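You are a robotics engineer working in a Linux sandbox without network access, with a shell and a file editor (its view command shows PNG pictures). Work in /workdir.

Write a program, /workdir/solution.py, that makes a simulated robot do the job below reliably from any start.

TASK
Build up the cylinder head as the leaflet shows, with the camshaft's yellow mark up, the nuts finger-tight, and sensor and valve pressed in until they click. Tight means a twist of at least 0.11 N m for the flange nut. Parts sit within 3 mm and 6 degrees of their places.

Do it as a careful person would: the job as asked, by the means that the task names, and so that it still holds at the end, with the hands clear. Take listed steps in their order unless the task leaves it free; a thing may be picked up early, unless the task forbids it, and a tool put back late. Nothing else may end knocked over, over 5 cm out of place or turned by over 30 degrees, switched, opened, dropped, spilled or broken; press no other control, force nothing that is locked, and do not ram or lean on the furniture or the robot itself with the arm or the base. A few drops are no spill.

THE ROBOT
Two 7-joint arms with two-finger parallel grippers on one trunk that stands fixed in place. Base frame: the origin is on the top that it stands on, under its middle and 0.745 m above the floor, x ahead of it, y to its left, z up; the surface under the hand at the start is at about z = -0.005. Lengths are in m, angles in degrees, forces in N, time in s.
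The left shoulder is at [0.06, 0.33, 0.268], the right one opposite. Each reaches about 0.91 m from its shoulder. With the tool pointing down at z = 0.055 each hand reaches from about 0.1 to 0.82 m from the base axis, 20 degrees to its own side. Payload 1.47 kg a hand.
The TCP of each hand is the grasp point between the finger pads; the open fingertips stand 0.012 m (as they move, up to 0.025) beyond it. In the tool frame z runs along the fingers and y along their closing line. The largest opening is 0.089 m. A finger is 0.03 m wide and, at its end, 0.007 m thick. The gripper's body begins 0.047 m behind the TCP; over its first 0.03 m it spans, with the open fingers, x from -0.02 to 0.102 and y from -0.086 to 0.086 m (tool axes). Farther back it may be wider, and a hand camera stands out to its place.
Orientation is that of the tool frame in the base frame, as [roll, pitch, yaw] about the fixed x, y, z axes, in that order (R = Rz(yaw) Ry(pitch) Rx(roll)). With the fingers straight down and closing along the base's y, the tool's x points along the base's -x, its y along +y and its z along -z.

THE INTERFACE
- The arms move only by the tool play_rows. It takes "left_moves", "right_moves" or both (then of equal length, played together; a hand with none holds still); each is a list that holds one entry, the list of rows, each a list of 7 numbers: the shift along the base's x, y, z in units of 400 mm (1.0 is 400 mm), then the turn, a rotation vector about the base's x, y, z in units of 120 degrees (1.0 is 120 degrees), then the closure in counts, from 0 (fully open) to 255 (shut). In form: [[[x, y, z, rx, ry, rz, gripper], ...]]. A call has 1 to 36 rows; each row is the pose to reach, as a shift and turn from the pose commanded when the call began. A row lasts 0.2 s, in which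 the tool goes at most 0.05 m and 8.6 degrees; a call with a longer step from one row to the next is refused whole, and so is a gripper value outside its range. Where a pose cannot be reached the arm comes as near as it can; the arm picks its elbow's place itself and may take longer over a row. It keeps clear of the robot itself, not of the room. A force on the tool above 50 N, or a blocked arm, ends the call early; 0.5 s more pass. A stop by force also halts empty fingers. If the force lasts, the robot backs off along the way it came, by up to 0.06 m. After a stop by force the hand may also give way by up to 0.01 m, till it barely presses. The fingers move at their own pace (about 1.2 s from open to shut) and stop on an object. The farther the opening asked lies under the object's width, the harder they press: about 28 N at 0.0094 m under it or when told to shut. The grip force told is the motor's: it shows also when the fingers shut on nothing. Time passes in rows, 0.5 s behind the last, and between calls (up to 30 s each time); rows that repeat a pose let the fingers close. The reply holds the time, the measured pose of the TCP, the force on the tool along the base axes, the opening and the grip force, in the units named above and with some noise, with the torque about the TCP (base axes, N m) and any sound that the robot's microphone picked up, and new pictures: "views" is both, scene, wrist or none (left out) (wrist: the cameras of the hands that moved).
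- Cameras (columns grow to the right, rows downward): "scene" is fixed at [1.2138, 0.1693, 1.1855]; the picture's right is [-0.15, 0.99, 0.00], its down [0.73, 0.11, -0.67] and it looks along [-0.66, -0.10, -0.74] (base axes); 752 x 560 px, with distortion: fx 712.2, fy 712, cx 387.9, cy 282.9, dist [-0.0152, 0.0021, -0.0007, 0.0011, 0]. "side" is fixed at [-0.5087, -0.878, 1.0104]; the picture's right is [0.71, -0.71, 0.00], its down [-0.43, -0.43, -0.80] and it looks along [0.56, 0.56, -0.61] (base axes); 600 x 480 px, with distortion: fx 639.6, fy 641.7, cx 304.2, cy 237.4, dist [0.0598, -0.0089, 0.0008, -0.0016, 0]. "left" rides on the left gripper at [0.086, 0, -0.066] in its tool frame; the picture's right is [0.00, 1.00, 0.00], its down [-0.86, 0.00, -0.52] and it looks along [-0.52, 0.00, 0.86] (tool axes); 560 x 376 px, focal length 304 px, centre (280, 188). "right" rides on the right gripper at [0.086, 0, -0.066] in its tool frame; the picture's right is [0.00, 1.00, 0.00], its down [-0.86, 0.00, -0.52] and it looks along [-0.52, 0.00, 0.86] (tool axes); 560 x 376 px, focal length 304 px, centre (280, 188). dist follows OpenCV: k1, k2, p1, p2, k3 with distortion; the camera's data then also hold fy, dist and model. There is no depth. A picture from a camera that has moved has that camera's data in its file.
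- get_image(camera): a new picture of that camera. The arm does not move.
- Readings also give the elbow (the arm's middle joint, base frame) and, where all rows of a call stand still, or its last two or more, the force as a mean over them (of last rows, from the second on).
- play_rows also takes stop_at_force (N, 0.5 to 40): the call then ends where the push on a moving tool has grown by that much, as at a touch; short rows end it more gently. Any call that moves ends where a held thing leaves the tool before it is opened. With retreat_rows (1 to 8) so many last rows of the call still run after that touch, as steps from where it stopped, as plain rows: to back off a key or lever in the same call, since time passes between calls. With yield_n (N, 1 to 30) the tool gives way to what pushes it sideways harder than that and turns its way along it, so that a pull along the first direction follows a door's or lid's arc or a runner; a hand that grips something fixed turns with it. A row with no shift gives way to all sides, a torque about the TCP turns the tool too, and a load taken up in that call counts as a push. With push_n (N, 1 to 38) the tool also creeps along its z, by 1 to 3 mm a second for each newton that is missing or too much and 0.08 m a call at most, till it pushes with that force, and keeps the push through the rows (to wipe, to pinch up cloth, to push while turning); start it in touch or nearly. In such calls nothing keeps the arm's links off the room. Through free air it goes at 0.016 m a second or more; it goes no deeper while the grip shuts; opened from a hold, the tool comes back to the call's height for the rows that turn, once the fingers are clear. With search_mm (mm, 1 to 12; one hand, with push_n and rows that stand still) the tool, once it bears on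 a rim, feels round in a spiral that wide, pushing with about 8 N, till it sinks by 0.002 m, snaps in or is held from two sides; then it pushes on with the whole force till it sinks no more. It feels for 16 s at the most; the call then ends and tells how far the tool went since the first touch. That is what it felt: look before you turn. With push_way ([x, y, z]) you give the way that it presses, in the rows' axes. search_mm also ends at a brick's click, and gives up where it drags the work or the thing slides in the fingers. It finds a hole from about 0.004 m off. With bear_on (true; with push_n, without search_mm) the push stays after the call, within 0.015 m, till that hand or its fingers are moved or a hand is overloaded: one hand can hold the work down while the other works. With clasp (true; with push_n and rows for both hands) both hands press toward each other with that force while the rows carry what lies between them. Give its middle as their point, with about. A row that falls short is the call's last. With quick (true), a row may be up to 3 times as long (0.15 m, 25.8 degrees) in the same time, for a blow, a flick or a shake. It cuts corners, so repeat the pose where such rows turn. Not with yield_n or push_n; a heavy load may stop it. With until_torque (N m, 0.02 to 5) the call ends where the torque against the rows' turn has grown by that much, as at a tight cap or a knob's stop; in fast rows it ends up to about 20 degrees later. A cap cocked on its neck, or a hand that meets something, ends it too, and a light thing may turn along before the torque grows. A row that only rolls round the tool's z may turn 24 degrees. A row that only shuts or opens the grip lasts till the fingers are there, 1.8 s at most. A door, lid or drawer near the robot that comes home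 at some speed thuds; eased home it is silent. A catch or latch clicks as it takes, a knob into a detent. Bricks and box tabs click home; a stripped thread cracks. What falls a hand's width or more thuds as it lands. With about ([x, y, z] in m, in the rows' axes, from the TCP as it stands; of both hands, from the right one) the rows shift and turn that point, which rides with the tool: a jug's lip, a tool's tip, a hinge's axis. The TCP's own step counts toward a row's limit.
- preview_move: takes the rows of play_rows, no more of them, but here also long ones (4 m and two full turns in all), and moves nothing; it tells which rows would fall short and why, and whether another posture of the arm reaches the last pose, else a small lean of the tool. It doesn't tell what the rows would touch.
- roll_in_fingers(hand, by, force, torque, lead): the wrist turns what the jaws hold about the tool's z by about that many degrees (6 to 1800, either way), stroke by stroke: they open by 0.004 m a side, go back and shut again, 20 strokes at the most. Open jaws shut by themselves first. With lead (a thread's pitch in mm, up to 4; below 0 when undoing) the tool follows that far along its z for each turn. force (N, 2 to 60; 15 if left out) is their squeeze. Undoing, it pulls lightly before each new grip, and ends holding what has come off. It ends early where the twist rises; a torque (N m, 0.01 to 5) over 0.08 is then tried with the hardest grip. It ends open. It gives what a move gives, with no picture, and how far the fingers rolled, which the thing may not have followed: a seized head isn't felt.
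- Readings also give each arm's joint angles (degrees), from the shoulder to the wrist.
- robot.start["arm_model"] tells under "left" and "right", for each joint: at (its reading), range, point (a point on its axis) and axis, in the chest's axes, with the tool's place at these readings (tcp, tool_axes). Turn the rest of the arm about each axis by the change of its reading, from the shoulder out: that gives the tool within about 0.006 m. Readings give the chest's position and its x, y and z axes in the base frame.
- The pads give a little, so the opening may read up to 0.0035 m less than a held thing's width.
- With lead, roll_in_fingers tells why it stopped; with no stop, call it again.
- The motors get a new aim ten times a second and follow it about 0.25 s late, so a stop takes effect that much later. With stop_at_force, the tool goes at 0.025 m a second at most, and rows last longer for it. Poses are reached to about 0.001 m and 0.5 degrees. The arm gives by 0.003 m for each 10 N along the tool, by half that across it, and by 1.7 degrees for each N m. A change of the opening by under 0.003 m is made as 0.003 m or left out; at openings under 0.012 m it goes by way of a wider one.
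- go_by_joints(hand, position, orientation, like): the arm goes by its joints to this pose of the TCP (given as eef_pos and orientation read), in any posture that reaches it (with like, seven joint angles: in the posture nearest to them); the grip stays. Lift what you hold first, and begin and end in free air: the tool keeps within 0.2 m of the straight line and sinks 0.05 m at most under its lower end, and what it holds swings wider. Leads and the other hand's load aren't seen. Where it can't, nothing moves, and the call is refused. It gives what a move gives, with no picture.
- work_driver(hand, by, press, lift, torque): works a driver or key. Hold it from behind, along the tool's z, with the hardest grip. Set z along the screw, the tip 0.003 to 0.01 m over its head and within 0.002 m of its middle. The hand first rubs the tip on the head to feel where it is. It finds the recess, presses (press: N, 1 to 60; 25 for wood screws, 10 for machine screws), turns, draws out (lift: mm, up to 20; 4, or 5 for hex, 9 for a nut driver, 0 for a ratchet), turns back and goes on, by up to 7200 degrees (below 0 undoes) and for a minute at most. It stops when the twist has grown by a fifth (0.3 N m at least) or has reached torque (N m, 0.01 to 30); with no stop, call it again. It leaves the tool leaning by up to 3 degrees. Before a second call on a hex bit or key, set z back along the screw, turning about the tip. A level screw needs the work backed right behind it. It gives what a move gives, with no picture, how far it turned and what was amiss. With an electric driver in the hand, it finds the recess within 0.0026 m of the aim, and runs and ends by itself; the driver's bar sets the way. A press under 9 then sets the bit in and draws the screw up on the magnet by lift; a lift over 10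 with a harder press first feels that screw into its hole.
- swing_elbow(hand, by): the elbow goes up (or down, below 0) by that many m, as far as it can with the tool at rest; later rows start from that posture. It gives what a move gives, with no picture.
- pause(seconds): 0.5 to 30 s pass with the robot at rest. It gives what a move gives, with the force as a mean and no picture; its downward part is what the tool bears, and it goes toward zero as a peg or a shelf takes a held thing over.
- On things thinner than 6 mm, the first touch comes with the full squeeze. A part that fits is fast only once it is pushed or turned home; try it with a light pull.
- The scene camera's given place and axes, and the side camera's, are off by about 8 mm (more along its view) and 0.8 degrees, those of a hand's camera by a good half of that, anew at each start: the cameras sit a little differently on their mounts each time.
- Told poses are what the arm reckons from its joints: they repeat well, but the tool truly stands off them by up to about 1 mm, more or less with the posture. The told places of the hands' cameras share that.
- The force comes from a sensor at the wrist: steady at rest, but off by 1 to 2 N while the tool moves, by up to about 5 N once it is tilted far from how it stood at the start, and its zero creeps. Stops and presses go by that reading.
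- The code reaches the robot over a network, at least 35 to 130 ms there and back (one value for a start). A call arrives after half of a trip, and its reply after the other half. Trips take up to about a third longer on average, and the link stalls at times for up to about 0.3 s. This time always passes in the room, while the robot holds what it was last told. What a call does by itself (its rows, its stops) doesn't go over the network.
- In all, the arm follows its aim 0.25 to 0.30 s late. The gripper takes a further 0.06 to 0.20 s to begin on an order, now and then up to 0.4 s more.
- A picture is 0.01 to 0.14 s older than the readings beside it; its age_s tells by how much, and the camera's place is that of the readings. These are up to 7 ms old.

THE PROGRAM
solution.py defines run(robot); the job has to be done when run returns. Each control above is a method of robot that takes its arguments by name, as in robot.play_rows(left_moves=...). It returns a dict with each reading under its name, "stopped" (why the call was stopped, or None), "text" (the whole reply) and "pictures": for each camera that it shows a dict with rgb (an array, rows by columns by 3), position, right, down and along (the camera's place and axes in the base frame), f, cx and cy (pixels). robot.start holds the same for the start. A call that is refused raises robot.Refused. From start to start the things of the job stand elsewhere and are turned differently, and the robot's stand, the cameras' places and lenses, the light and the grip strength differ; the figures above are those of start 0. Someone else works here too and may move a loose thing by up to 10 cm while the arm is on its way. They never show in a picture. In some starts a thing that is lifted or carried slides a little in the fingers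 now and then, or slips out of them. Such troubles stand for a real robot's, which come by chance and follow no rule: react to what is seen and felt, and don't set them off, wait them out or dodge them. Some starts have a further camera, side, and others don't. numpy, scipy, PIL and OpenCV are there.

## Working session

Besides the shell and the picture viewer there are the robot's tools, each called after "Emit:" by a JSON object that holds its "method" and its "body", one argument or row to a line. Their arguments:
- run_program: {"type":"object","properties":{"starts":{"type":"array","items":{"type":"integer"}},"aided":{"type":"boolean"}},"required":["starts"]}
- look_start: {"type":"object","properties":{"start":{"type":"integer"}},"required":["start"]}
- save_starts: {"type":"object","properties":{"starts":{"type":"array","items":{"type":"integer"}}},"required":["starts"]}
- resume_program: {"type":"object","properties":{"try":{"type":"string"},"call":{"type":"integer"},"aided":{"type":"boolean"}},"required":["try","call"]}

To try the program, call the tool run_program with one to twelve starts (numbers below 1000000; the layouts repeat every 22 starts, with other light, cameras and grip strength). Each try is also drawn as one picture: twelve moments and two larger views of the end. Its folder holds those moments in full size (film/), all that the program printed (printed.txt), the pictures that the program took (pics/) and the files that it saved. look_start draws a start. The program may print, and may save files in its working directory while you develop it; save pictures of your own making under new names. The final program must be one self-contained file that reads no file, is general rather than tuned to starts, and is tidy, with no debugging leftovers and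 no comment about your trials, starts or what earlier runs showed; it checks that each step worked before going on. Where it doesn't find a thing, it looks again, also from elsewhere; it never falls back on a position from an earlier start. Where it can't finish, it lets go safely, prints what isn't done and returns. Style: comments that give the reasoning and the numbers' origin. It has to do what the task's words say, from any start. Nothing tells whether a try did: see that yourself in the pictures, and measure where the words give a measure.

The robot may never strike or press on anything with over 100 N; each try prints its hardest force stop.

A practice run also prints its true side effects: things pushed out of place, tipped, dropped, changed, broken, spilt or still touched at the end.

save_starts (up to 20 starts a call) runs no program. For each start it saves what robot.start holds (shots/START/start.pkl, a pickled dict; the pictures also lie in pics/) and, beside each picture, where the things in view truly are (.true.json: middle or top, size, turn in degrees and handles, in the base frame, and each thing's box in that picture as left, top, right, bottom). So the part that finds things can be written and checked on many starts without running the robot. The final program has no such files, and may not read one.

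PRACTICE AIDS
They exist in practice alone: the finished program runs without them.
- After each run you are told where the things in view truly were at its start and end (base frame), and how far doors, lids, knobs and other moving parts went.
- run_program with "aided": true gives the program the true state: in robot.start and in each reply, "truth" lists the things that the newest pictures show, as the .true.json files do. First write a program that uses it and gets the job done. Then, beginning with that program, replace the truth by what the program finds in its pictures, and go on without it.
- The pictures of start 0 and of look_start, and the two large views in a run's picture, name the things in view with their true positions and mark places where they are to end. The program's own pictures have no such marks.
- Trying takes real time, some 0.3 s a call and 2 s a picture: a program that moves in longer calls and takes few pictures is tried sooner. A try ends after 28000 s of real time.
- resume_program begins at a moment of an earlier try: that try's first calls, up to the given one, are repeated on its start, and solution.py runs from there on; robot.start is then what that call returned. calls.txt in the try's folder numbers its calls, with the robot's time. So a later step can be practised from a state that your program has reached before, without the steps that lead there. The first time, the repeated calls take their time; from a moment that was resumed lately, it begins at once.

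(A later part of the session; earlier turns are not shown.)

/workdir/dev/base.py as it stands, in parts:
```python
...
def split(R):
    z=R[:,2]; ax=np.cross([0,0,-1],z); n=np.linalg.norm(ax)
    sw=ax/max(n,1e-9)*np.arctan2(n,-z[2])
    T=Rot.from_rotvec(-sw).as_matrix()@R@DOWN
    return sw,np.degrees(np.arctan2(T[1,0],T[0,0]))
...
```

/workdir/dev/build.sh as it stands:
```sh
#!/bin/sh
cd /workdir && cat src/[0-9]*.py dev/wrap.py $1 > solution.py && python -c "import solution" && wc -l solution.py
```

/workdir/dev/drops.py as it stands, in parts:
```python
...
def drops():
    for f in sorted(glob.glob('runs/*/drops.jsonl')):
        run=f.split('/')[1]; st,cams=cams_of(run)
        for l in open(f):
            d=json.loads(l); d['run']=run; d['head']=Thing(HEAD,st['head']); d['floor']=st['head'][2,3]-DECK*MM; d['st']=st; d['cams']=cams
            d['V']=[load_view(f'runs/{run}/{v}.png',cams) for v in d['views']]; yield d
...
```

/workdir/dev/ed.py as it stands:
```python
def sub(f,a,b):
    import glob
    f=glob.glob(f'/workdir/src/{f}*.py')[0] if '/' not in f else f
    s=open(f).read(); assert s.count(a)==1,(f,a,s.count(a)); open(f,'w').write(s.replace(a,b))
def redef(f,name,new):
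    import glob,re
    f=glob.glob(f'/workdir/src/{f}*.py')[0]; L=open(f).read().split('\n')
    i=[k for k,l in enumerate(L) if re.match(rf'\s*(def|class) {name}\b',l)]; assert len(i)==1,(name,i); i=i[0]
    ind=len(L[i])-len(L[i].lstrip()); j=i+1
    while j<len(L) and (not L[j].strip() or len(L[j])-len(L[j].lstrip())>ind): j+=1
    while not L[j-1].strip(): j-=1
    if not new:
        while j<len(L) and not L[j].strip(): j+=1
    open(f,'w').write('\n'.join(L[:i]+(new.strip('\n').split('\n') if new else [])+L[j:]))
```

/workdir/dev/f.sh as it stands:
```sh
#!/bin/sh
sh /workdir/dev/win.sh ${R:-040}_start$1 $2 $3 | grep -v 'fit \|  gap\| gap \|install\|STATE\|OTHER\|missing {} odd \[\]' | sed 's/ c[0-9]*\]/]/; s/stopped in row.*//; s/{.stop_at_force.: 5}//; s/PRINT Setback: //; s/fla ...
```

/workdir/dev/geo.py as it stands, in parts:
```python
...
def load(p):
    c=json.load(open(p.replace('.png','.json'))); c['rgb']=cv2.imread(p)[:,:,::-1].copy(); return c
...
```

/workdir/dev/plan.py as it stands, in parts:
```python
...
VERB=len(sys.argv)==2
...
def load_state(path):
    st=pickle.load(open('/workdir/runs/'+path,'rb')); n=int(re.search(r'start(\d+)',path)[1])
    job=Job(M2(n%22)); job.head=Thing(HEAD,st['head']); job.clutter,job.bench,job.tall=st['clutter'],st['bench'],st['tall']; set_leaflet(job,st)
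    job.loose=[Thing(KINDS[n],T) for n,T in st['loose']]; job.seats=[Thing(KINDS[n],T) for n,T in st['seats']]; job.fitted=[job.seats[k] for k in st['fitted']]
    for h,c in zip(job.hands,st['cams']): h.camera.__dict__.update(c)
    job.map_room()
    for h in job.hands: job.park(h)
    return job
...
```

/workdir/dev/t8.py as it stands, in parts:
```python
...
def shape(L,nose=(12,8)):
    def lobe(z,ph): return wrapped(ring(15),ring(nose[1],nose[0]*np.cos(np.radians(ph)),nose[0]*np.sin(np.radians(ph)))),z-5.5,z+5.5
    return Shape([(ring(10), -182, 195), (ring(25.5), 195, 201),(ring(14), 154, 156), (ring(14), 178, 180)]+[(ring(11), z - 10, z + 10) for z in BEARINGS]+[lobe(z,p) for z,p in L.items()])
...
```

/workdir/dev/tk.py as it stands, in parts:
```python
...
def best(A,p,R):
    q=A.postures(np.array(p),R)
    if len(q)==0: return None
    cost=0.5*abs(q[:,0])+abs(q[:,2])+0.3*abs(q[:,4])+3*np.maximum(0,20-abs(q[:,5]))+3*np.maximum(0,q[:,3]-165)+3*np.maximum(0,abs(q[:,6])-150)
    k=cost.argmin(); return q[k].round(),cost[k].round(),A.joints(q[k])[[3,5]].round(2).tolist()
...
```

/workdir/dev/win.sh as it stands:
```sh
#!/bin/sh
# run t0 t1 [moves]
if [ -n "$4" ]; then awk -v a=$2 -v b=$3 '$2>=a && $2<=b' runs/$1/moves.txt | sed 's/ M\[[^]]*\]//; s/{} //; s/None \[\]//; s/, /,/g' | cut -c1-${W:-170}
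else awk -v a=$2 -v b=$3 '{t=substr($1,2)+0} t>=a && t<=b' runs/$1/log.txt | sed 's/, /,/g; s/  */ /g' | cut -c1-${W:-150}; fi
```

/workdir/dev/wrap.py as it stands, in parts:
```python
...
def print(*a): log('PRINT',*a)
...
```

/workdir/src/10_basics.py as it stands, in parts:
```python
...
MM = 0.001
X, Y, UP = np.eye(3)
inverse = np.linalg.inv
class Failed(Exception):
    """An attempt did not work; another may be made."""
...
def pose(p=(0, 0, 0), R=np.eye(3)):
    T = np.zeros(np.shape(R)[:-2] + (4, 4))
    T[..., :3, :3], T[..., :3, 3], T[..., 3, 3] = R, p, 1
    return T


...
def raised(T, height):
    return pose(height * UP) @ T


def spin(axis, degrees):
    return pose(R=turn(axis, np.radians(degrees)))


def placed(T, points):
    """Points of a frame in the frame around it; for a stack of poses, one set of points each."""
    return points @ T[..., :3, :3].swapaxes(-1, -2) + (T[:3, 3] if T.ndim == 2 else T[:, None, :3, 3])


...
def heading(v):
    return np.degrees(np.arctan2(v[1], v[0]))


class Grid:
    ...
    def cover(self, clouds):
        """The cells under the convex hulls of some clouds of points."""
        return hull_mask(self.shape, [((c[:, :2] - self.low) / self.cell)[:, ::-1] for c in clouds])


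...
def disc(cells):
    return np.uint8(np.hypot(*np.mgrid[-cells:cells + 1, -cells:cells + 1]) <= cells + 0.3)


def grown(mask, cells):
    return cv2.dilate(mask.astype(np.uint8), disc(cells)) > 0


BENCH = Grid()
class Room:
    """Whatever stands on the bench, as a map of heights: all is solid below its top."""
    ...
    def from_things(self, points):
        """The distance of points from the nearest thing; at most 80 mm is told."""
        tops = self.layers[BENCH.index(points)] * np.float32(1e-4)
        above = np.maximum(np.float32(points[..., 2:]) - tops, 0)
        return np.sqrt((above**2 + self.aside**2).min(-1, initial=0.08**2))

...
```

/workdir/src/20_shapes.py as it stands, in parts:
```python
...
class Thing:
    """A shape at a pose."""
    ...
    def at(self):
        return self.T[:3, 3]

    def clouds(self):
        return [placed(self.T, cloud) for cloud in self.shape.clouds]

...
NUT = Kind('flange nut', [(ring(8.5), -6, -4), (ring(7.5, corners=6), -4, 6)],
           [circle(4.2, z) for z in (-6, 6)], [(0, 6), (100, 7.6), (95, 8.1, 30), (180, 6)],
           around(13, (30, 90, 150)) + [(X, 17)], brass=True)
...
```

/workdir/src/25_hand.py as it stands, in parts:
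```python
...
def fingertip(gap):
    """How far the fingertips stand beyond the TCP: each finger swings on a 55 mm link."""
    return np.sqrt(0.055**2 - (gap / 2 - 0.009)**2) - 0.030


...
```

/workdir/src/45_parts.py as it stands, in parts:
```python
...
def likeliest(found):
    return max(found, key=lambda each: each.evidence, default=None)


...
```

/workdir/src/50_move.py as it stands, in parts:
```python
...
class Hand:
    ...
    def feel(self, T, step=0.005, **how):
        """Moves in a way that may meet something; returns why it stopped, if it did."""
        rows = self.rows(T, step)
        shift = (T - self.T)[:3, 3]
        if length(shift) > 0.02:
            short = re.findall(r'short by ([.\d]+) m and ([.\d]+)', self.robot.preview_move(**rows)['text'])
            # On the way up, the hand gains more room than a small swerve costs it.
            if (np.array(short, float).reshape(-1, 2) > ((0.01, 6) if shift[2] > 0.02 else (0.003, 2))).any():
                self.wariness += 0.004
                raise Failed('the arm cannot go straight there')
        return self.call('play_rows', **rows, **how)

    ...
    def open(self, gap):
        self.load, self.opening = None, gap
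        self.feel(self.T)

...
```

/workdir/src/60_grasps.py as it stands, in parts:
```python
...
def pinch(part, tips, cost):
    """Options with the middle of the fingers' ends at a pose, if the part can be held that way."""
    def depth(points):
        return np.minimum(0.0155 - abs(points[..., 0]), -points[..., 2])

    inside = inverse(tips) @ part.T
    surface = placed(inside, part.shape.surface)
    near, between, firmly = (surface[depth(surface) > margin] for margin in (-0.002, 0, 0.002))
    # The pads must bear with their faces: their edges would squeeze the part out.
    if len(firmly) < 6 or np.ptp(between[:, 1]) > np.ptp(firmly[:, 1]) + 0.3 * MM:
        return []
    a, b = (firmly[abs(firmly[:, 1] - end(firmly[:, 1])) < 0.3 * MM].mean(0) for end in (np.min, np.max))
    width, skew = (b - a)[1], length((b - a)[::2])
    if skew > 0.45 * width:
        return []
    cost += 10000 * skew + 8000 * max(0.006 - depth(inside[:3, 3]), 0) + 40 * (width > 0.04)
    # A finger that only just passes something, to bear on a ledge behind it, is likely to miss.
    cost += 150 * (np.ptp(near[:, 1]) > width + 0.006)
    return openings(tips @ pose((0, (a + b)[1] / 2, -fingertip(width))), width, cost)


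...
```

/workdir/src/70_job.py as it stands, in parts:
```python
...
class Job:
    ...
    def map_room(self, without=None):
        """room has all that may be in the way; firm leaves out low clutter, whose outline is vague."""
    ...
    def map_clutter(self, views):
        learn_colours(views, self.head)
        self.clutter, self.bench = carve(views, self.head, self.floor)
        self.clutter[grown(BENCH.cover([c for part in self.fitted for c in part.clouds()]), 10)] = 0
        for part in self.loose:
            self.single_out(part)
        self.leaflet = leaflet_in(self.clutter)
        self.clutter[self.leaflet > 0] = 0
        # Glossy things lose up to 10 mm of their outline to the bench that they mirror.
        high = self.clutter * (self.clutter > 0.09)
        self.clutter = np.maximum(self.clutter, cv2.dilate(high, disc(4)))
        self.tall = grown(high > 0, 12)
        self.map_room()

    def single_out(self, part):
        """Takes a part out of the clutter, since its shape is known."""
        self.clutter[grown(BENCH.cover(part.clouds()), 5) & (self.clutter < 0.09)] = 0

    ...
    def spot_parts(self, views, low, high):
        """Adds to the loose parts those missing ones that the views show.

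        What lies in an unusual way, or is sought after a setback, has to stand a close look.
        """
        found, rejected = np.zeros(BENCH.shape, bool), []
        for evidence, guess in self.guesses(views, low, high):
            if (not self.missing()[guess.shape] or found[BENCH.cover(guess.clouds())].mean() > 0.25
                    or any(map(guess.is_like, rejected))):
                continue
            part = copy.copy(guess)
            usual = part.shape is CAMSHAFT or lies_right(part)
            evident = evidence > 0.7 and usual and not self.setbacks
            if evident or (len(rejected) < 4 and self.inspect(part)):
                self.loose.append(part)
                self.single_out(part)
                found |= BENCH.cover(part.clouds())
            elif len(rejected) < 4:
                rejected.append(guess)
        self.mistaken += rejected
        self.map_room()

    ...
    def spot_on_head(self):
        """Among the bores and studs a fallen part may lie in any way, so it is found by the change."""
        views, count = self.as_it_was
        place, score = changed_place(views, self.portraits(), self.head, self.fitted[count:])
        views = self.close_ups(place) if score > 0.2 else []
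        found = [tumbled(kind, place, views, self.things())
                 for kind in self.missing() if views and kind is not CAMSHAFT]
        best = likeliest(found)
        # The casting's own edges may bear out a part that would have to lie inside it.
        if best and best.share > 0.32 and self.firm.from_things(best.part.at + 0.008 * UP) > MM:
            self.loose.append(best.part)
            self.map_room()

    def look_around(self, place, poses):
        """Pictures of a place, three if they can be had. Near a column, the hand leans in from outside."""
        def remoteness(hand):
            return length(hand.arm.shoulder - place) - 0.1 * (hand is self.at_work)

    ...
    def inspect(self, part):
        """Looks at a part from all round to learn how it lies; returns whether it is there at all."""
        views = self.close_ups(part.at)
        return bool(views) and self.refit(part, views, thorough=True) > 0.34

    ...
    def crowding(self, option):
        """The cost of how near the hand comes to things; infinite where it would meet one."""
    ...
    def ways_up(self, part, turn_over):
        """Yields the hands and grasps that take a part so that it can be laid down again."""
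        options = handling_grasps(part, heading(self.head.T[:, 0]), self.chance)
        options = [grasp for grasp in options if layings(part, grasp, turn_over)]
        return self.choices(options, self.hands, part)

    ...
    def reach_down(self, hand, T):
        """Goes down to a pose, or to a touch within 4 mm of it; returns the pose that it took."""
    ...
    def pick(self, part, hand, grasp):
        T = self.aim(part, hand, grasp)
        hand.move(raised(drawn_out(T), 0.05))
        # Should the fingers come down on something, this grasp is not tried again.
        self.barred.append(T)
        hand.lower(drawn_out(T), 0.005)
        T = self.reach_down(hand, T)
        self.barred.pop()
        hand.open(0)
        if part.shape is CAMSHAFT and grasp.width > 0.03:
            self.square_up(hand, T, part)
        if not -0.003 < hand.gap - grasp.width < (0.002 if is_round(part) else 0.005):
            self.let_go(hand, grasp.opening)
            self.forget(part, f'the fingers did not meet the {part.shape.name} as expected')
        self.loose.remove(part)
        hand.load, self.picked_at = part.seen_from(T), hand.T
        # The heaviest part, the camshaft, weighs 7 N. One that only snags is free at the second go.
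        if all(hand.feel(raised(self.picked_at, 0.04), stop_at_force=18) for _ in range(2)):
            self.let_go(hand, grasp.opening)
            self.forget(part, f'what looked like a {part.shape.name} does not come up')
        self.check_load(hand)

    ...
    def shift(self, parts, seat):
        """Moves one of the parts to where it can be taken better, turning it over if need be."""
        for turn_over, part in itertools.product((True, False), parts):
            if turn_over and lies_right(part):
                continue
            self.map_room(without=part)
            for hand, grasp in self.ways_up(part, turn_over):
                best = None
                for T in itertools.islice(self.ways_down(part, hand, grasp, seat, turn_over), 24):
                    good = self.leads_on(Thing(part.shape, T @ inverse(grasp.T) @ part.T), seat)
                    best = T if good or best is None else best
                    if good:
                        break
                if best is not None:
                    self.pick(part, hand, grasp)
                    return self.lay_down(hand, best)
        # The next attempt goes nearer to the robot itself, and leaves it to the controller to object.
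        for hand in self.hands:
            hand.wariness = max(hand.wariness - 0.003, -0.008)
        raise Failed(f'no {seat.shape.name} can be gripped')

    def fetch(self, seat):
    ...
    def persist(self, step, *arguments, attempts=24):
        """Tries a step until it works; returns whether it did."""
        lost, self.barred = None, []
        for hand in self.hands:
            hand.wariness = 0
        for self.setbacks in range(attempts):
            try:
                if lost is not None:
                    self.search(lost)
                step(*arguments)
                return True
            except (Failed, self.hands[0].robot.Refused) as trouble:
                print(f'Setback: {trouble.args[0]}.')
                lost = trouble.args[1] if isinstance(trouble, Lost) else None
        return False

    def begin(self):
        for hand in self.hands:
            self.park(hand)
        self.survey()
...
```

```bash
cd /workdir; python - <<'E'
exec(open('dev/ed.py').read())
sub('70',"""        best = likeliest(found)
        # The casting's own edges may bear out a part that would have to lie inside it.
        if best and best.share > 0.32 and self.firm.from_things(best.part.at + 0.008 * UP) > MM:
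            self.loose.append(best.part)
            self.map_room()
""","""        best = likeliest(found)
        if best and best.share > 0.32 and not self.in_the_work(best.part.at + 0.008 * UP):
            self.loose.append(best.part)
            self.map_room()

    def in_the_work(self, point):
        \"\"\"The head's own edges and bolts may bear out a part that would have to lie inside them.\"\"\"
        work = Room(self.floor, np.full(BENCH.shape, self.floor), [self.head, *self.fitted])
        return work.from_things(point) < MM
""")
sub('70',"""            if evident or (len(rejected) < 4 and self.inspect(part)):""",
"""            if evident or (len(rejected) < 4 and self.inspect(part)
                           and (part.shape is not NUT or not self.in_the_work(part.at))):""")
E
cat dev/all.sh; sh dev/build.sh; (timeout 280 sh dev/all.sh 1 3 15 16 > /tmp/all1.txt 2>&1 &) ; for d in runs/043_start*; do echo $d $(tail -1 $d/log.txt | cut -c1-14); grep "PRINT" $d/log.txt | cut -c1-90 | sed 's/PRINT Setback://' | head -14; done | cut -c1-100 | head -120
```

```text
#!/bin/sh
cd /workdir; export OMP_NUM_THREADS=1 OPENBLAS_NUM_THREADS=1
for n in ${@:-0 1 2 3 4 5 6 7 8 9 10 11 12 13 14 15 16 17 18 19 20 21}; do echo $n; done | xargs -P2 -I{} sh -c 'timeout 240 python -u dev/plan.py {} > /tmp/plan{}.txt 2>&1 || echo "  TIMEOUT/CRASH" >> /tmp/plan{}.txt'
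for n in ${@:-0 1 2 3 4 5 6 7 8 9 10 11 12 13 14 15 16 17 18 19 20 21}; do grep 'layout\|FAILED\|TIMEOUT\|Error\|cpu.*{' /tmp/plan$n.txt | cut -c1-150 | tail -12; done
2260 solution.py
runs/043_start23 [2770 c1495] E
[222 c109]  the inlet tappet slipped out of the fingers.
[297 c151]  the inlet tappet slipped out of the fingers.
[342 c174]  the inlet tappet lies otherwise than it seemed.
[468 c251]  the inlet tappet lies otherwise than it seemed.
[478 c256]  the inlet tappet lies otherwise than it seemed.
[853 c519]  the exhaust tappet slipped out of the fingers.
[1122 c712]  injected drop.
[1357 c839]  the bearing cap slipped out of the fingers.
[1641 c1014]  the flange nut lies otherwise than it seemed.
[1664 c1032]  the fingers did not meet the flange nut as expected.
[2143 c1180]  the flange nut lies otherwise than it seemed.
[2661 c1432]  the valve is not where it was seen.
[2763 c1493] PRINT ALL DONE
runs/043_start24 [2310 c1214] E
[462 c259]  the inlet tappet slipped out of the fingers.
[824 c492]  injected drop.
[957 c563]  the camshaft does not lie in its bearings with the mark up.
[2027 c1039]  the sensor slipped out of the fingers.
[2304 c1212] PRINT ALL DONE
runs/043_start25 [1431 c813] EN
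[261 c125]  the inlet tappet slipped out of the fingers.
[504 c272]  the inlet tappet slipped out of the fingers.
[561 c305]  the inlet tappet slipped out of the fingers.
[664 c359]  the inlet tappet lies otherwise than it seemed.
[724 c387]  the inlet tappet slipped out of the fingers.
[786 c412]  the inlet tappet lies otherwise than it seemed.
[1006 c559]  the exhaust tappet slipped out of the fingers.
[1347 c783]  injected drop.
[1416 c810]  no camshaft can be gripped.
[1416 c810]  no camshaft can be gripped.
[1416 c810]  no camshaft can be gripped.
[1416 c810]  no camshaft can be gripped.
[1416 c810]  no camshaft can be gripped.
[1416 c810]  no camshaft can be gripped.
runs/043_start26 [1248 c704] EN
[596 c351]  the exhaust tappet slipped out of the fingers.
[655 c385]  the exhaust tappet slipped out of the fingers.
[720 c421]  the exhaust tappet slipped out of the fingers.
[812 c465]  the exhaust tappet slipped out of the fingers.
[1173 c682]  the exhaust tappet slipped out of the fingers.
[1212 c702]  no exhaust tappet can be gripped.
[1212 c702]  no exhaust tappet can be gripped.
[1212 c702]  no exhaust tappet can be gripped.
[1212 c702]  no exhaust tappet can be gripped.
[1212 c702]  no exhaust tappet can be gripped.
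[1212 c702]  no exhaust tappet can be gripped.
[1212 c702]  no exhaust tappet can be gripped.
[1212 c702]  no exhaust tappet can be gripped.
[1212 c702]  no exhaust tappet can be gripped.
runs/043_start29 [2659 c1428] E
[207 c95]  the place is out of reach.
[274 c147]  the fingers did not meet the inlet tappet as expected.
[601 c329]  the inlet tappet slipped out of the fingers.
[940 c562]  injected drop.
[1149 c663]  the camshaft slipped out of the fingers.
[1591 c887]  the camshaft would not lie as it must.
[1639 c919]  the camshaft has shifted in the fingers.
[1711 c962]  the camshaft slipped out of the fingers.
[1924 c1075]  no camshaft was found.
[2100 c1163]  no camshaft was found.
[2279 c1251]  no camshaft was found.
[2454 c1339]  no camshaft was found.
[2625 c1426]  no camshaft was found.
[2625 c1426] PRINT GAVE UP camshaft
runs/043_start32 [2675 c1426] E
[759 c478]  the camshaft has shifted in the fingers.
[837 c525]  injected drop.
[1237 c727]  the camshaft would not lie as it must.
[2189 c1132]  the flange nut is not where it was seen.
[2668 c1424] PRINT ALL DONE
runs/043_start33
[219 c107]  the fingers did not meet the inlet tappet as expected.
[290 c147]  the inlet tappet slipped out of the fingers.
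[656 c378]  the inlet tappet slipped out of the fingers.
[1231 c751]  injected drop.
[2069 c1123]  the flange nut slipped out of the fingers.
[2612 c1360]  the flange nut is not where it was seen.
[2998 c1540]  no flange nut was found.
[3286 c1682]  no flange nut was found.
[3601 c1830]  no flange nut was found.
[3842 c1947]  no flange nut was found.
runs/043_start34 [2102 c1113] E
[776 c481]  something is in the way of the hand.
[802 c501]  injected drop.
[2096 c1111] PRINT ALL DONE
runs/043_start36 [2594 c1276] E
[613 c381]  the fingers did not meet the exhaust tappet as expected.
[758 c466]  injected drop.
[899 c533]  the camshaft did not stay where it was laid.
[1053 c595]  the camshaft did not stay where it was laid.
[2396 c1191]  the fingers did not meet the flange nut as expected.
[2457 c1219]  the flange nut lies otherwise than it seemed.
[2481 c1239]  the fingers did not meet the flange nut as expected.
[2555 c1273]  no flange nut can be gripped.
[2555 c1273]  no flange nut can be gripped.
[2555 c1273]  no flange nut can be gripped.
[2555 c1273]  no flange nut can be gripped.
[2555 c1273]  no flange nut can be gripped.
[2555 c1273]  no flange nut can be gripped.
[2555 c1273]  no flange nut can be gripped.
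runs/043_start37 [2800 c1442] E
[929 c529]  injected drop.
[1179 c656]  no camshaft was found.
[1380 c754]  no camshaft was found.
[1578 c852]  no camshaft was found.
[1780 c950]  no camshaft was found.
[1982 c1048]  no camshaft was found.
[2180 c1146]  no camshaft was found.
[2374 c1244]  no camshaft was found.
[2567 c1342]  no camshaft was found.
[2764 c1440]  no camshaft was found.
[2764 c1440] PRINT GAVE UP camshaft
runs/043_start38 [2273 c1180] E
[656 c421]  injected drop.
[1146 c697]  no bearing cap can be gripped.
[1625 c872]  the flange nut lies otherwise than it seemed.
[2268 c1178] PRINT ALL DONE
runs/043_start39
[590 c356]  the arm cannot go straight there.
```

```bash
cd /workdir; grep -n "nut" runs/043_start36/log.txt | grep -i "recog\|pick\|refit\|inspect" | tail -22 | cut -c1-190; echo; grep "tappet" runs/043_start26/log.txt | grep -i "recog\|inspect\|refit" | tail -4 | cut -c1-200; ls runs/043_start26/*.pkl | tail -3; cat dev/wrap.py | head -60
```

```text
208:[1745 c976] pick flange nut [466.8, -223.3, -0.9] right yaw -116 lean 0 w 13.0 open 25.0
209:[1760 c984]    recognise flange nut v176 tilt 0 true ([0.4, 0.7, -1.1], 0) share 0.64 moved [-0.2, -0.4, 0.0] 6.3 deg 
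220:[1944 c1018] pick flange nut [513.0, -197.1, -0.9] right yaw 104 lean 0 w 13.0 open 25.0
221:[1952 c1023]    recognise flange nut v179 tilt 0 true share 0.66 moved [0.1, 0.4, 0.0] 2.2 deg 
230:[2042 c1053] pick flange nut [443.6, -162.2, -0.9] left yaw -142 lean 0 w 13.0 open 25.0
231:[2066 c1064]    recognise flange nut v182 tilt 0 true ([0.1, 1.1, -1.1], 0) share 0.76 moved [-0.7, 0.1, 0.0] 3.9 deg 
240:[2164 c1098] pick flange nut [149.8, -145.0, -0.9] left yaw 175 lean 0 w 13.0 open 25.0
241:[2170 c1103]    recognise flange nut v185 tilt 0 true ([0.1, -0.0, -1.1], 0) share 0.66 moved [-1.0, -0.0, 0.0] 8.4 deg 
250:[2267 c1135] pick flange nut [421.4, -284.3, -0.9] right yaw 66 lean 0 w 13.0 open 25.0
251:[2284 c1143]    recognise flange nut v188 tilt 0 true share 0.61 moved [0.4, -0.3, 0.0] 14.8 deg 
260:[2369 c1173] pick flange nut [430.5, -80.9, -0.9] right yaw -71 lean -17 w 13.0 open 25.0
261:[2385 c1179]    recognise flange nut v191 tilt 0 true ([0.6, 1.1, -1.1], 0) share 0.59 moved [-1.0, -0.2, 0.0] 10.4 deg 
266:[2438 c1211]    INSPECT flange nut v196 4 [486.9, -13.6, -0.9] tilt 0 true share 0.50 moved [-0.7, -0.0, 0.0] 1.2 deg 
269:[2438 c1211] pick flange nut [486.9, -13.6, -0.9] right yaw 4 lean -10 w 14.9 open 26.9
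270:[2457 c1219]    recognise flange nut v200 tilt 0 true share 0.28 moved [1.9, 0.3, 0.0] 12.8 deg 
273:[2457 c1219] pick flange nut [488.8, -13.4, -0.9] right yaw 19 lean -14 w 14.9 open 26.9
274:[2470 c1227]    recognise flange nut v201 tilt 0 true share 0.33 moved [0.8, 0.5, 0.0] 6.0 deg 
277:[2533 c1263]    INSPECT flange nut v206 4 [272.3, 181.2, 0.6] tilt 100 true share 0.14 moved [3.1, -8.9, -0.1] 165.0 deg 
278:[2555 c1273]    INSPECT flange nut v210 4 [487.4, -25.0, 0.6] tilt 100 true share 0.43 moved [-1.5, 0.7, -0.1] 90.0 deg 

[1101 c635]    recognise exhaust tappet v135 tilt 90 true ([-0.7, 0.3, -0.7], 90) share 0.51 moved [0.0, -0.1, 0.0] 0.8 deg 
[1149 c666]    INSPECT exhaust tappet v137 4 [390.8, 559.3, 10.7] tilt 0 true ([-0.8, 0.7, -0.7], 0) share 0.63 moved [0.8, -0.7, 0.7] 18.9 deg 
[1158 c671]    recognise exhaust tappet v141 tilt 0 true ([-1.0, 0.9, -0.7], 0) share 0.66 moved [0.2, -0.2, 0.0] 0.0 deg 
[1212 c702]    INSPECT exhaust tappet v147 4 [664.3, 402.6, 10.7] tilt 90 true ([-0.3, 0.4, -0.7], 90) share 0.51 moved [-0.2, -1.3, 0.0] 89.4 deg 
runs/043_start26/state05.pkl
runs/043_start26/state06.pkl
runs/043_start26/state07.pkl


# ---- dev wrapper
import json, pickle, time, traceback
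KINDS={k.name:k for k in(INLET,EXHAUST,CAP,NUT,SENSOR,VALVE,CAMSHAFT)}
D={'n':0,'calls':0,'t':0,'job':None,'stack':[]}
def log(*a):
    with open('log.txt','a') as f: f.write(f"[{D['t']:.0f} c{D['calls']}] "+' '.join(str(x) for x in a)+'\n')
def mm(v): return (np.asarray(v)*1000).round(1).tolist()
def state(job):
    return dict(head=job.head.T,clutter=job.clutter,bench=job.bench,tall=job.tall,leaflet=np.float32(job.leaflet),loose=[(p.shape.name,p.T) for p in job.loose],seats=[(p.shape.name,p.T) for p in job.seats],
      fitted=[job.seats.index(s) for s in job.fitted],cams=[h.camera.__dict__ for h in job.hands],resting=[h.resting for h in job.hands],at_work=job.at_work and job.at_work.side)
def set_leaflet(job,st):
    job.leaflet=st['leaflet'] if 'leaflet' in st else leaflet_in(cv2.erode(job.clutter,disc(0)))
    job.clutter[job.leaflet>0]=0
class Spy:
    def __init__(s,r): s._r=r; s.start=r.start; s.Refused=r.Refused
    def __getattr__(s,n):
        f=getattr(s._r,n)
        def g(**k):
            try: r=f(**k)
            except s.Refused as e: log('   refused',n,str(e)[:30],'from',D.get(k.get('hand')),'to',np.round(k.get('like',0)).tolist()); raise
            D['calls']+=1; D['t']=r.get('time',D['t'])
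            if n=='preview_move' and 'short' in r['text']: log('   preview',r['text'][:220])
            if n!='preview_move':
                h=k.get('hand') or ('left' if 'left_moves' in k else 'right')
                D[h]=np.round(r[h+'_joint angles']).tolist()
                if 'like' in k and abs(np.array(D[h])-k['like']).max()>15: log('   OTHER POSTURE',D[h],np.round(k['like']).tolist())
                extra={a:b for a,b in k.items() if a in('stop_at_force','push_n','search_mm','by')}
                heard=re.findall('heard:.*',r['text'])
                with open('moves.txt','a') as o: o.write(f"{D['calls']} {D['t']:.1f} {n} {h} {extra} p{mm(r[h+'_eef_pos'])} o{r[h+'_orientation']} F{r[h+'_ft_force']} M{r[h+'_torque']} g{r[h+'_finger_gap']} J{[int(x) for x in D[h]]} {r['stopped']} {heard}\n")
                if r['stopped'] or heard or n=='roll_in_fingers': log('  ',n,extra,'z',mm(r[h+'_eef_pos'][2]),'F',r[h+'_ft_force'],(r['stopped'] or ' '.join(re.findall('stopped:.*',r['text'])))[:70],*heard)
            return r
        return g
_look=Hand.look
def look(hand):
    v=_look(hand); c=hand.reply['pictures'][hand.side]; name=f"v{D['n']:03d}"; D['n']+=1; h=hand.side; job=D['job']
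    cv2.imwrite(name+'.png',c['rgb'][:,:,::-1])
    d={k:np.asarray(x).tolist() for k,x in c.items() if k!='rgb'}
    d.update({'hand':h,h+'_pos':hand.reply[h+'_eef_pos'],h+'_ori':hand.reply[h+'_orientation'],h+'_gap':hand.gap,'stack':D['stack'],'mount':hand.camera.mount.tolist(),
      'load':hand.load and (hand.load.shape.name,hand.load.T.tolist()),'fitted':len(job.fitted),'truth':hand.reply.get('truth'),'loose':[(p.shape.name,p.T.tolist()) for p in job.loose]})
    json.dump(d,open(name+'.json','w')); v.name=name; D['truth']=d['truth']
    return v
Hand.look=look
_fit=fit
def fit(thing,views,twists,others=()):
    T=thing.T; r=_fit(thing,views,twists,others)
    if 'spot_parts' not in D['stack'] and not D.get('quiet'): log('   fit',getattr(thing.shape,'name','head'),[v.name for v in views],'share %.2f px %d'%r,'moved',mm((thing.T-T)[:3,3]),'%.1f deg'%degrees_apart(T,thing.T))
    return r
_rec=recognise
def recognise(p,views,others,thorough=False):
    T=p.T; D['quiet']=1; r=_rec(p,views,others,thorough); D['quiet']=0
    tr=[(mm(t['centre']-p.at),t['tilt']) for t in D.get('truth') or [] if t['name']==p.shape.name and math.dist(t['centre'],p.at)<.02 and p.shape is not CAMSHAFT]
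    log('   INSPECT' if thorough else '   recognise',p.shape.name,*[v.name for v in views[:1]],*([len(views),mm(p.at)] if thorough else []),'tilt %.0f'%np.degrees(np.arccos(p.T[2,2].clip(-1,1))),'true',*tr,'share %.2f'%r,'moved',mm((p.T-T)[:3,3]),'%.1f deg'%degrees_apart(T,p.T),'mark %.1f'%mark_angle(p) if p.shape is CAMSHAFT else ''); return r
def print(*a): log('PRINT',*a)
def trace(name,describe=None,after=None):
    f=getattr(Job,name,None)
    if not f: return
    def g(job,*a,**k):
        D['job']=job; D['stack']=D['stack']+[name]
```

```bash
cd /workdir; cat > /tmp/t50.py <<'E'
import json,numpy as np,glob,re,math
for v in ('v188','v191','v192'):
    d=json.load(open(f'runs/043_start36/{v}.json'))
    print(v,d.get('right_pos'),d.get('right_ori'))
    for t in d['truth'] or []:
        if t['name']=='flange nut' and t['centre'][2]<.05: print('  true',{k:t[k] for k in t if k not in('box','name')})
    for n,T in d['loose']:
        T=np.array(T)
        if n=='flange nut': print('  loose',T[:3,3].round(4),np.degrees(np.arctan2(T[1,0],T[0,0])).round(1))
E
python /tmp/t50.py; sh dev/win.sh 043_start36 2380 2398 | cut -c1-200; grep -n "^NUT" -A6 src/20_shapes.py; cat /tmp/all1.txt
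```

```text
v188 [0.4214, -0.2837, 0.0971] [-179.9, 0.1, 66.5]
  true {'centre': [0.43, -0.08, -0.002], 'size': [0.017, 0.017, 0.012], 'yaw': -35.0, 'tilt': 0, 'foot_top_z': [-0.008, 0.004]}
  loose [ 0.4305 -0.0809 -0.0009] -15.5
  loose [ 0.4214 -0.2843 -0.0009] 6.3
v191 [0.4368, -0.1003, 0.0987] [-179.9, 16.7, -71.4]
  true {'centre': [0.43, -0.08, -0.002], 'size': [0.017, 0.017, 0.012], 'yaw': -35.0, 'tilt': 0, 'foot_top_z': [-0.008, 0.004]}
  loose [ 0.4305 -0.0809 -0.0009] -15.5
v192 [0.5292, -0.1001, 0.2634] [180.0, -19.9, -10.8]
  true {'centre': [0.44, -0.072, 0.0], 'size': [0.017, 0.017, 0.012], 'yaw': -68.0, 'tilt': 95, 'foot_top_z': [-0.012, 0.011]}
[2385 c1179] recognise flange nut v191 tilt 0 true ([0.6,1.1,-1.1],0) share 0.59 moved [-1.0,-0.2,0.0] 10.4 deg 
[2396 c1191] PRINT Setback: the fingers did not meet the flange nut as expected.
[2396 c1191] search [429.4,-81.1,-0.9]
177:NUT = Kind('flange nut', [(ring(8.5), -6, -4), (ring(7.5, corners=6), -4, 6)],
178-           [circle(4.2, z) for z in (-6, 6)], [(0, 6), (100, 7.6), (95, 8.1, 30), (180, 6)],
179-           around(13, (30, 90, 150)) + [(X, 17)], brass=True)
180-SENSOR = plug('sensor', 5.9, 10.7, 11.1, brass=False)
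181-VALVE = plug('valve', 8.2, 13.4, 16.3, brass=True)
182-PLUGS = SENSOR, VALVE
183-# The camshaft's z runs from the middle journal to the sprocket, and its y toward the yellow mark.
```

```bash
cd /workdir; awk '$2>2380 && $2<2398' runs/043_start36/moves.txt | cut -c1-190 | sed 's/play_rows//; s/J\[.*\] N/N/'; cat > /tmp/t50.py <<'E'
import json,numpy as np,glob,re,math
for v in ('v176','v182','v185'):
    d=json.load(open(f'runs/043_start36/{v}.json')); p=d.get('right_pos') or d.get('left_pos')
    for t in d['truth'] or []:
        if t['name']=='flange nut' and math.dist(t['centre'][:2],p[:2])<.02: print(v,'  true',t['yaw'])
    for n,T in d['loose']:
        T=np.array(T)
        if n=='flange nut' and math.dist(T[:2,3],p[:2])<.02: print('  loose',np.degrees(np.arctan2(T[1,0],T[0,0])).round(1))
E
python /tmp/t50.py; grep -l "pick flange nut \[4[23].*, -[78]" runs/0[34]*_start*/log.txt | while read f; do echo $f; grep -A3 "pick flange nut \[4[23][0-9.]*, -[78]" $f | cut -c1-150; done; cat /tmp/all1.txt
```

```text
1177 2383.2  right {'stop_at_force': 5} p[436.8, -100.0, 98.7] o[179.7, 16.3, -71.5] F[0.9, 0.2, 2.2] M[-0.1, 0.09, 0.03] g0.0252 None []
1178 2384.1  right {} p[436.9, -100.3, 98.8] o[-179.9, 16.7, -71.4] F[1.0, 0.4, 2.1] M[-0.12, 0.1, 0.04] g0.0252 None []
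1179 2384.9  right {} p[436.8, -100.3, 98.7] o[-179.9, 16.7, -71.4] F[1.0, 0.5, 2.1] M[-0.13, 0.1, 0.04] g0.0252 None []
1180 2386.3  right {} p[439.7, -98.7, 98.0] o[-179.8, 16.7, -60.8] F[1.0, 0.8, 2.3] M[-0.18, 0.08, 0.05] g0.0252 None []
1182 2389.1  right {'stop_at_force': 5} p[438.9, -99.6, 48.4] o[-179.9, 16.7, -61.0] F[0.9, 0.6, 2.2] M[-0.15, 0.08, 0.04] g0.0252 None []
1184 2390.8  right {'stop_at_force': 5} p[439.3, -98.1, 23.5] o[179.8, 16.4, -61.0] F[1.1, 0.7, 2.1] M[-0.16, 0.09, 0.04] g0.0252 None []
1185 2391.7  right {} p[438.2, -99.4, 23.2] o[-179.9, 16.7, -61.0] F[1.1, 0.7, 2.0] M[-0.15, 0.12, 0.05] g0.0252 None []
1186 2392.9  right {} p[438.9, -99.2, 24.9] o[-179.7, 16.8, -60.9] F[1.3, 0.6, 5.2] M[-0.08, 0.11, 0.03] g0.0 None []
1187 2394.1  right {} p[438.0, -99.0, 22.6] o[-179.9, 16.7, -61.1] F[1.0, 0.5, 2.2] M[-0.13, 0.09, 0.04] g0.0249 None []
1189 2395.3  right {} p[438.3, -98.9, 48.2] o[-179.8, 16.7, -61.0] F[1.1, 0.6, 2.0] M[-0.13, 0.12, 0.05] g0.0249 None []
1191 2396.4  right {} p[438.0, -99.6, 98.5] o[-179.8, 16.7, -61.0] F[0.9, 0.8, 2.2] M[-0.16, 0.07, 0.04] g0.0249 None []
1192 2397.8  right {} p[438.0, -99.5, 98.2] o[-179.9, 16.7, -61.0] F[0.9, 0.5, 2.1] M[-0.11, 0.08, 0.03] g0.0 None []
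v176   true 151.0
  loose 3.7
v182   true -174.0
  loose -22.2
v185   true -99.0
  loose -5.4
runs/034_start14/log.txt
[1576 c623] pick flange nut [429.7, -79.5, -1.7] left yaw -71 lean -17 w 13.0 open 25.0
[1593 c629]    recognise flange nut v092 share 0.67 moved [0.2, -0.7, 0.0] 2.9 deg 
[1603 c637]    fit flange nut ['v093'] share 0.68 px 166 moved [-1.4, 3.7, -2.6] 0.8 deg
[1603 c637]    gap 0.0131
runs/035_start20/log.txt
[138 c76] pick flange nut [433.3, -75.4, -3.0] left yaw -66 lean 0 w 13.0 open 25.0
[176 c84]    recognise flange nut v031 share 0.72 moved [-0.0, -0.8, 0.0] 12.9 deg 
[185 c92]    fit flange nut ['v032'] share 0.66 px 191 moved [-0.7, 3.8, -3.2] 1.3 deg
[185 c92]    gap 0.0131
runs/041_start130/log.txt
[2212 c904] pick flange nut [433.5, -76.5, -3.1] right yaw -66 lean -10 w 13.0 open 25.0
[2224 c911]    recognise flange nut v144 tilt 0 true share 0.68 moved [-0.2, -0.3, 0.0] 12.7 deg 
[2234 c919]    fit flange nut ['v145'] share 0.68 px 224 moved [-0.7, 1.9, -1.5] 3.0 deg
[2234 c919]    gap 0.0132
runs/043_start36/log.txt
[2369 c1173] pick flange nut [430.5, -80.9, -0.9] right yaw -71 lean -17 w 13.0 open 25.0
[2385 c1179]    recognise flange nut v191 tilt 0 true ([0.6, 1.1, -1.1], 0) share 0.59 moved [-1.0, -0.2, 0.0] 10.4 deg 
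[2396 c1191] PRINT Setback: the fingers did not meet the flange nut as expected.
[2396 c1191] search [429.4, -81.1, -0.9]
```

```bash
cd /workdir; cat /tmp/all1.txt; grep -c "cramping\|in_the_work" src/70_job.py src/50_move.py
cat > /tmp/t51.py <<'E'
exec(open('dev/drops.py').read())
job=load_state(ARGS[0]); part=[p for p in job.loose if p.shape is NUT][0]
part.T=pose([.4295,-.0811,part.at[2]])@spin(UP,float(ARGS[1]))
job.map_room(without=part); t=time.process_time()
for hand,g in itertools.islice(job.ways_up(part,False),6):
    s=placed(inverse(g.T@pose((0,0,fingertip(g.width))))@part.T,NUT.surface); d=np.minimum(.0155-abs(s[:,0]),-s[:,2]); m=d>0
    bite=[d[m][abs(s[m,1]-e(s[m,1]))<.0003].max()*1000 for e in(np.min,np.max)]
    print(hand.side,'yaw %.0f lean %.0f'%(heading(g.T[:3,1])-90,np.degrees(np.arccos(-g.T[2,2]))),'cost %.0f crowd %.0f'%(g.cost,job.crowding(g)),'bite',np.round(bite,1),'w',round(g.width*1000,1),round(time.process_time()-t))
E
timeout 60 python /tmp/t51.py 043_start36/state17.pkl -5
python - <<'E'
exec(open('dev/ed.py').read())
sub('60',"""    cost += 10000 * skew + 8000 * max(0.006 - depth(inside[:3, 3]), 0) + 40 * (width > 0.04)
""","""    cost += 10000 * skew + 8000 * max(0.006 - depth(inside[:3, 3]), 0) + 40 * (width > 0.04)
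    # Tool and part may each be 1 mm off, so a deeper bite is worth going nearer to a wall.
    cost += 150000 * max(0.0033 - min(depth(a), depth(b)), 0)
""")
E
sh dev/build.sh; timeout 60 python /tmp/t51.py 043_start36/state17.pkl -5 & timeout 60 python /tmp/t51.py 043_start36/state17.pkl -15.5 > /tmp/b.txt; wait; echo; cat /tmp/b.txt
```

```text
layout 1
  cpu 108 {'J': 165, 'r': 431} H 20 20 20 20 20 20 20 20 20 20 21 21 22 22 22 23 29 legs 61 portraits 4
layout 3
  cpu 109 {'J': 189, 'r': 464} H 21 21 21 21 21 21 21 21 21 21 22 22 22 22 22 22 25 29 30 legs 56 portraits 4
layout 15
  cpu 120 {'J': 199, 'r': 467} H 20 20 21 21 21 21 21 21 21 21 21 21 21 22 22 22 27 28 29 legs 58 portraits 4
layout 16
  cpu 86 {'J': 167, 'r': 416} H 20 20 20 20 20 20 20 20 20 20 21 21 21 23 26 29 legs 59 portraits 4
src/70_job.py:4
src/50_move.py:1
right yaw -251 lean 16 cost 96 crowd 24 bite [2.7 2.5] w 13.0 10
left yaw -251 lean 16 cost 96 crowd 24 bite [2.7 2.5] w 13.0 11
right yaw -245 lean 19 cost 102 crowd 37 bite [2.5 2.5] w 13.0 11
right yaw -251 lean 16 cost 126 crowd 24 bite [2.7 2.5] w 13.0 11
left yaw -245 lean 19 cost 102 crowd 37 bite [2.5 2.5] w 13.0 12
right yaw -245 lean 19 cost 132 crowd 25 bite [2.5 2.5] w 13.0 12
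2262 solution.py
right yaw -251 lean 16 cost 181 crowd 24 bite [2.7 2.5] w 13.0 11
left yaw -251 lean 16 cost 181 crowd 24 bite [2.7 2.5] w 13.0 11
right yaw -251 lean 16 cost 211 crowd 24 bite [2.7 2.5] w 13.0 11
left yaw -251 lean 16 cost 211 crowd 24 bite [2.7 2.5] w 13.0 11
right yaw -245 lean 19 cost 225 crowd 37 bite [2.5 2.5] w 13.0 12
left yaw -245 lean 19 cost 225 crowd 37 bite [2.5 2.5] w 13.0 12

right yaw -251 lean 16 cost 184 crowd 22 bite [3.1 2.8] w 13.0 11
left yaw -251 lean 16 cost 184 crowd 22 bite [3.1 2.8] w 13.0 11
right yaw -256 lean 19 cost 225 crowd 5 bite [2.5 2.5] w 13.0 11
right yaw -251 lean 16 cost 214 crowd 22 bite [3.1 2.8] w 13.0 11
left yaw -256 lean 19 cost 225 crowd 5 bite [2.5 2.5] w 13.0 11
left yaw -251 lean 16 cost 214 crowd 22 bite [3.1 2.8] w 13.0 11
```

```bash
cd /workdir; python - <<'E'
exec(open('dev/ed.py').read())
sub('60',"""    # Tool and part may each be 1 mm off, so a deeper bite is worth going nearer to a wall.
    cost += 150000 * max(0.0033 - min(depth(a), depth(b)), 0)
""","")
sub('70',"""        T = self.reach_down(hand, T)
        self.barred.pop()
""","""        # Leaning fingers may get only 2.5 mm of a nut's flats, so they go right down to the bench.
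        T = self.reach_down(hand, raised(T, -0.0018 * (part.shape is NUT and T[2, 2] > -0.98)))
        self.barred.pop()
""")
sub('70',"""        lost, self.barred = None, []
""","""        lost, troubles, self.barred = None, Counter(), []
""")
sub('70',"""                lost = trouble.args[1] if isinstance(trouble, Lost) else None
""","""                lost = trouble.args[1] if isinstance(trouble, Lost) else None
                # A trouble that has come back this often will not go away.
                troubles[trouble.args[0]] += 1 if lost is None else 0.5
                if max(troubles.values()) > 6:
                    break
""")
sub('70',"""        # The next attempt goes nearer to the robot itself, and leaves it to the controller to object.
        for hand in self.hands:
            hand.wariness = max(hand.wariness - 0.003, -0.008)
        raise Failed(f'no {seat.shape.name} can be gripped')
""","""        self.dare_more(parts)
        raise Failed(f'no {seat.shape.name} can be gripped')

    def dare_more(self, parts):
        \"\"\"Gives up the margins round the robot and the clutter beside some parts, in three steps.

        The controller will object to too much of the one, and the fingers will feel the other.
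        \"\"\"
        for hand in self.hands:
            hand.wariness = max(hand.wariness - 0.003, -0.008)
        beside = grown(BENCH.cover([c for part in parts for c in part.clouds()]), 50)
        beside &= self.pared < 3
        self.clutter[beside] = cv2.erode(self.clutter, disc(2))[beside]
        self.pared += beside
""")
sub('70',"""        self.tall = grown(high > 0, 12)
""","""        self.tall, self.pared = grown(high > 0, 12), np.zeros(BENCH.shape, int)
""")
sub('dev/wrap.py',"""    job.clutter[job.leaflet>0]=0
""","""    job.clutter[job.leaflet>0]=0; job.pared=np.zeros(BENCH.shape,int)
""")
E
grep -n "def grown" -A4 src/*.py; grep -n "def disc" -A3 src/*.py; grep -n "^BENCH" src/*.py; grep -n "set_leaflet" dev/*.py | cut -c1-80
sh dev/build.sh; cat > /tmp/t52.py <<'E'
exec(open('dev/drops.py').read())
import glob
fit=lambda *a,**k:(1,100); recognise=lambda *a,**k:1; VERB=True
def nosurvey(): raise Failed('survey')
job=load_state(ARGS[0]); job.portraits=lambda:[]; job.inspect=lambda p:True; job.survey=nosurvey
kind=job.seats[len(job.fitted)].shape
for f in sorted(glob.glob('runs/'+ARGS[0].split('/')[0]+'/v*.json'))[::-1]:
    tr=[t for t in json.load(open(f))['truth'] or [] if t['name']==kind.name and t['centre'][2]<.05]
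    if tr: break
print(tr[0]['centre'],tr[0]['yaw']); t=tr[0]
job.loose=[p for p in job.loose if p.shape is not kind]
part=Thing(kind,pose([*t['centre'][:2],job.floor+.013])@spin(UP,t['yaw']+float(ARGS[1]))@spin(X,90)); job.loose.append(part); job.single_out(part)
print(job.persist(job.install,job.seats[len(job.fitted)],attempts=5))
E
timeout 90 python /tmp/t52.py 043_start26/state07.pkl 0 2>&1 | cut -c1-150 > /tmp/a.txt & timeout 90 python /tmp/t52.py 043_start26/state07.pkl 90 2>&1 | cut -c1-150; wait; cat /tmp/a.txt
```

```text
src/10_basics.py:141:def grown(mask, cells):
src/10_basics.py-142-    return cv2.dilate(mask.astype(np.uint8), disc(cells)) > 0
src/10_basics.py-143-
src/10_basics.py-144-
src/10_basics.py-145-BENCH = Grid()
src/10_basics.py:137:def disc(cells):
src/10_basics.py-138-    return np.uint8(np.hypot(*np.mgrid[-cells:cells + 1, -cells:cells + 1]) <= cells + 0.3)
src/10_basics.py-139-
src/10_basics.py-140-
src/10_basics.py:145:BENCH = Grid()
dev/plan.py:3:def set_leaflet(job,st):
dev/plan.py:17:    job.clutter,job.bench,job.tall=st['clutter'],st['bench'],st['
dev/plan.py:69:    job=Job(M2(n%22)); job.head=Thing(HEAD,st['head']); job.clutt
dev/wrap.py:13:def set_leaflet(job,st):
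dev/wrap.py:87:    job=D['job']=Job(robot); job.head=Thing(HEAD,st['head']); job
2275 solution.py
[0.664, 0.403, 0.01] -120.0
Traceback (most recent call last):
  File "/tmp/t52.py", line 13, in <module>
    print(job.persist(job.install,job.seats[len(job.fitted)],attempts=5))
          ~~~~~~~~~~~^^^^^^^^^^^^^^^^^^^^^^^^^^^^^^^^^^^^^^^^^^^^^^^^^^^
  File "/workdir/src/70_job.py", line 606, in persist
    step(*arguments)
    ~~~~^^^^^^^^^^^^
  File "/workdir/src/70_job.py", line 580, in install
    hand = self.fetch(seat)
  File "/workdir/src/70_job.py", line 484, in fetch
    self.shift(parts, seat)
    ~~~~~~~~~~^^^^^^^^^^^^^
  File "/workdir/src/70_job.py", line 452, in shift
    self.dare_more(parts)
    ~~~~~~~~~~~~~~^^^^^^^
  File "/workdir/src/70_job.py", line 463, in dare_more
    beside &= self.pared < 3
              ^^^^^^^^^^
AttributeError: 'Job' object has no attribute 'pared'. Did you mean: 'barred'?
[0.664, 0.403, 0.01] -120.0
Traceback (most recent call last):
  File "/tmp/t52.py", line 13, in <module>
    print(job.persist(job.install,job.seats[len(job.fitted)],attempts=5))
          ~~~~~~~~~~~^^^^^^^^^^^^^^^^^^^^^^^^^^^^^^^^^^^^^^^^^^^^^^^^^^^
  File "/workdir/src/70_job.py", line 606, in persist
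    step(*arguments)
    ~~~~^^^^^^^^^^^^
  File "/workdir/src/70_job.py", line 580, in install
    hand = self.fetch(seat)
  File "/workdir/src/70_job.py", line 484, in fetch
    self.shift(parts, seat)
    ~~~~~~~~~~^^^^^^^^^^^^^
  File "/workdir/src/70_job.py", line 452, in shift
    self.dare_more(parts)
    ~~~~~~~~~~~~~~^^^^^^^
  File "/workdir/src/70_job.py", line 463, in dare_more
    beside &= self.pared < 3
              ^^^^^^^^^^
AttributeError: 'Job' object has no attribute 'pared'. Did you mean: 'barred'?
```

```bash
cd /workdir; sed -i 's/^def set_leaflet(job,st):/def set_leaflet(job,st):\n    job.pared=np.zeros(BENCH.shape,int)/' dev/plan.py; timeout 90 python /tmp/t52.py 043_start26/state07.pkl 0 2>&1 | cut -c1-150 > /tmp/a.txt & timeout 90 python /tmp/t52.py 043_start26/state07.pkl 90 2>&1 | cut -c1-150; wait; cat /tmp/a.txt
```

```text
[0.664, 0.403, 0.01] -120.0
Setback: no exhaust tappet can be gripped.
Setback: no exhaust tappet can be gripped.
Setback: no exhaust tappet can be gripped.
  pick exhaust tappet [0.664 0.403 0.011] left yaw -31 lean -56 open+ 7 crowd 22
  LAY exhaust tappet [0.404 0.552 0.036] yaw -31 lean 34
  pick exhaust tappet [0.39 0.56 0.01] left yaw 134 lean 0 open+ 12 crowd 0
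  into yaw 89 lean 0 crowd 65 [ 17. -16.   1. 150.   0.  46. 107.] cpu 71
True
```

```bash
cd /workdir; rm -rf src_bak_044; cp -r src src_bak_044; cat src/[0-9]*.py > solution.py; python - <<'E'
import ast,builtins,symtable,solution
src=open('solution.py').read()
names=set(dir(solution))|set(dir(builtins))
def walk(t):
    for s in t.get_symbols():
        if s.is_global() and s.is_referenced() and s.get_name() not in names: print('undefined',t.get_name(),s.get_name())
    for c in t.get_children(): walk(c)
walk(symtable.symtable(src,'s','exec')); print(len(src.splitlines()),'lines')
E
grep -n "open(['\"]\|pickle\|json\|truth" solution.py
```

```text
undefined top x
undefined top y
undefined top radius
undefined top outline
undefined top top
undefined top z
undefined top phase
2166 lines
```

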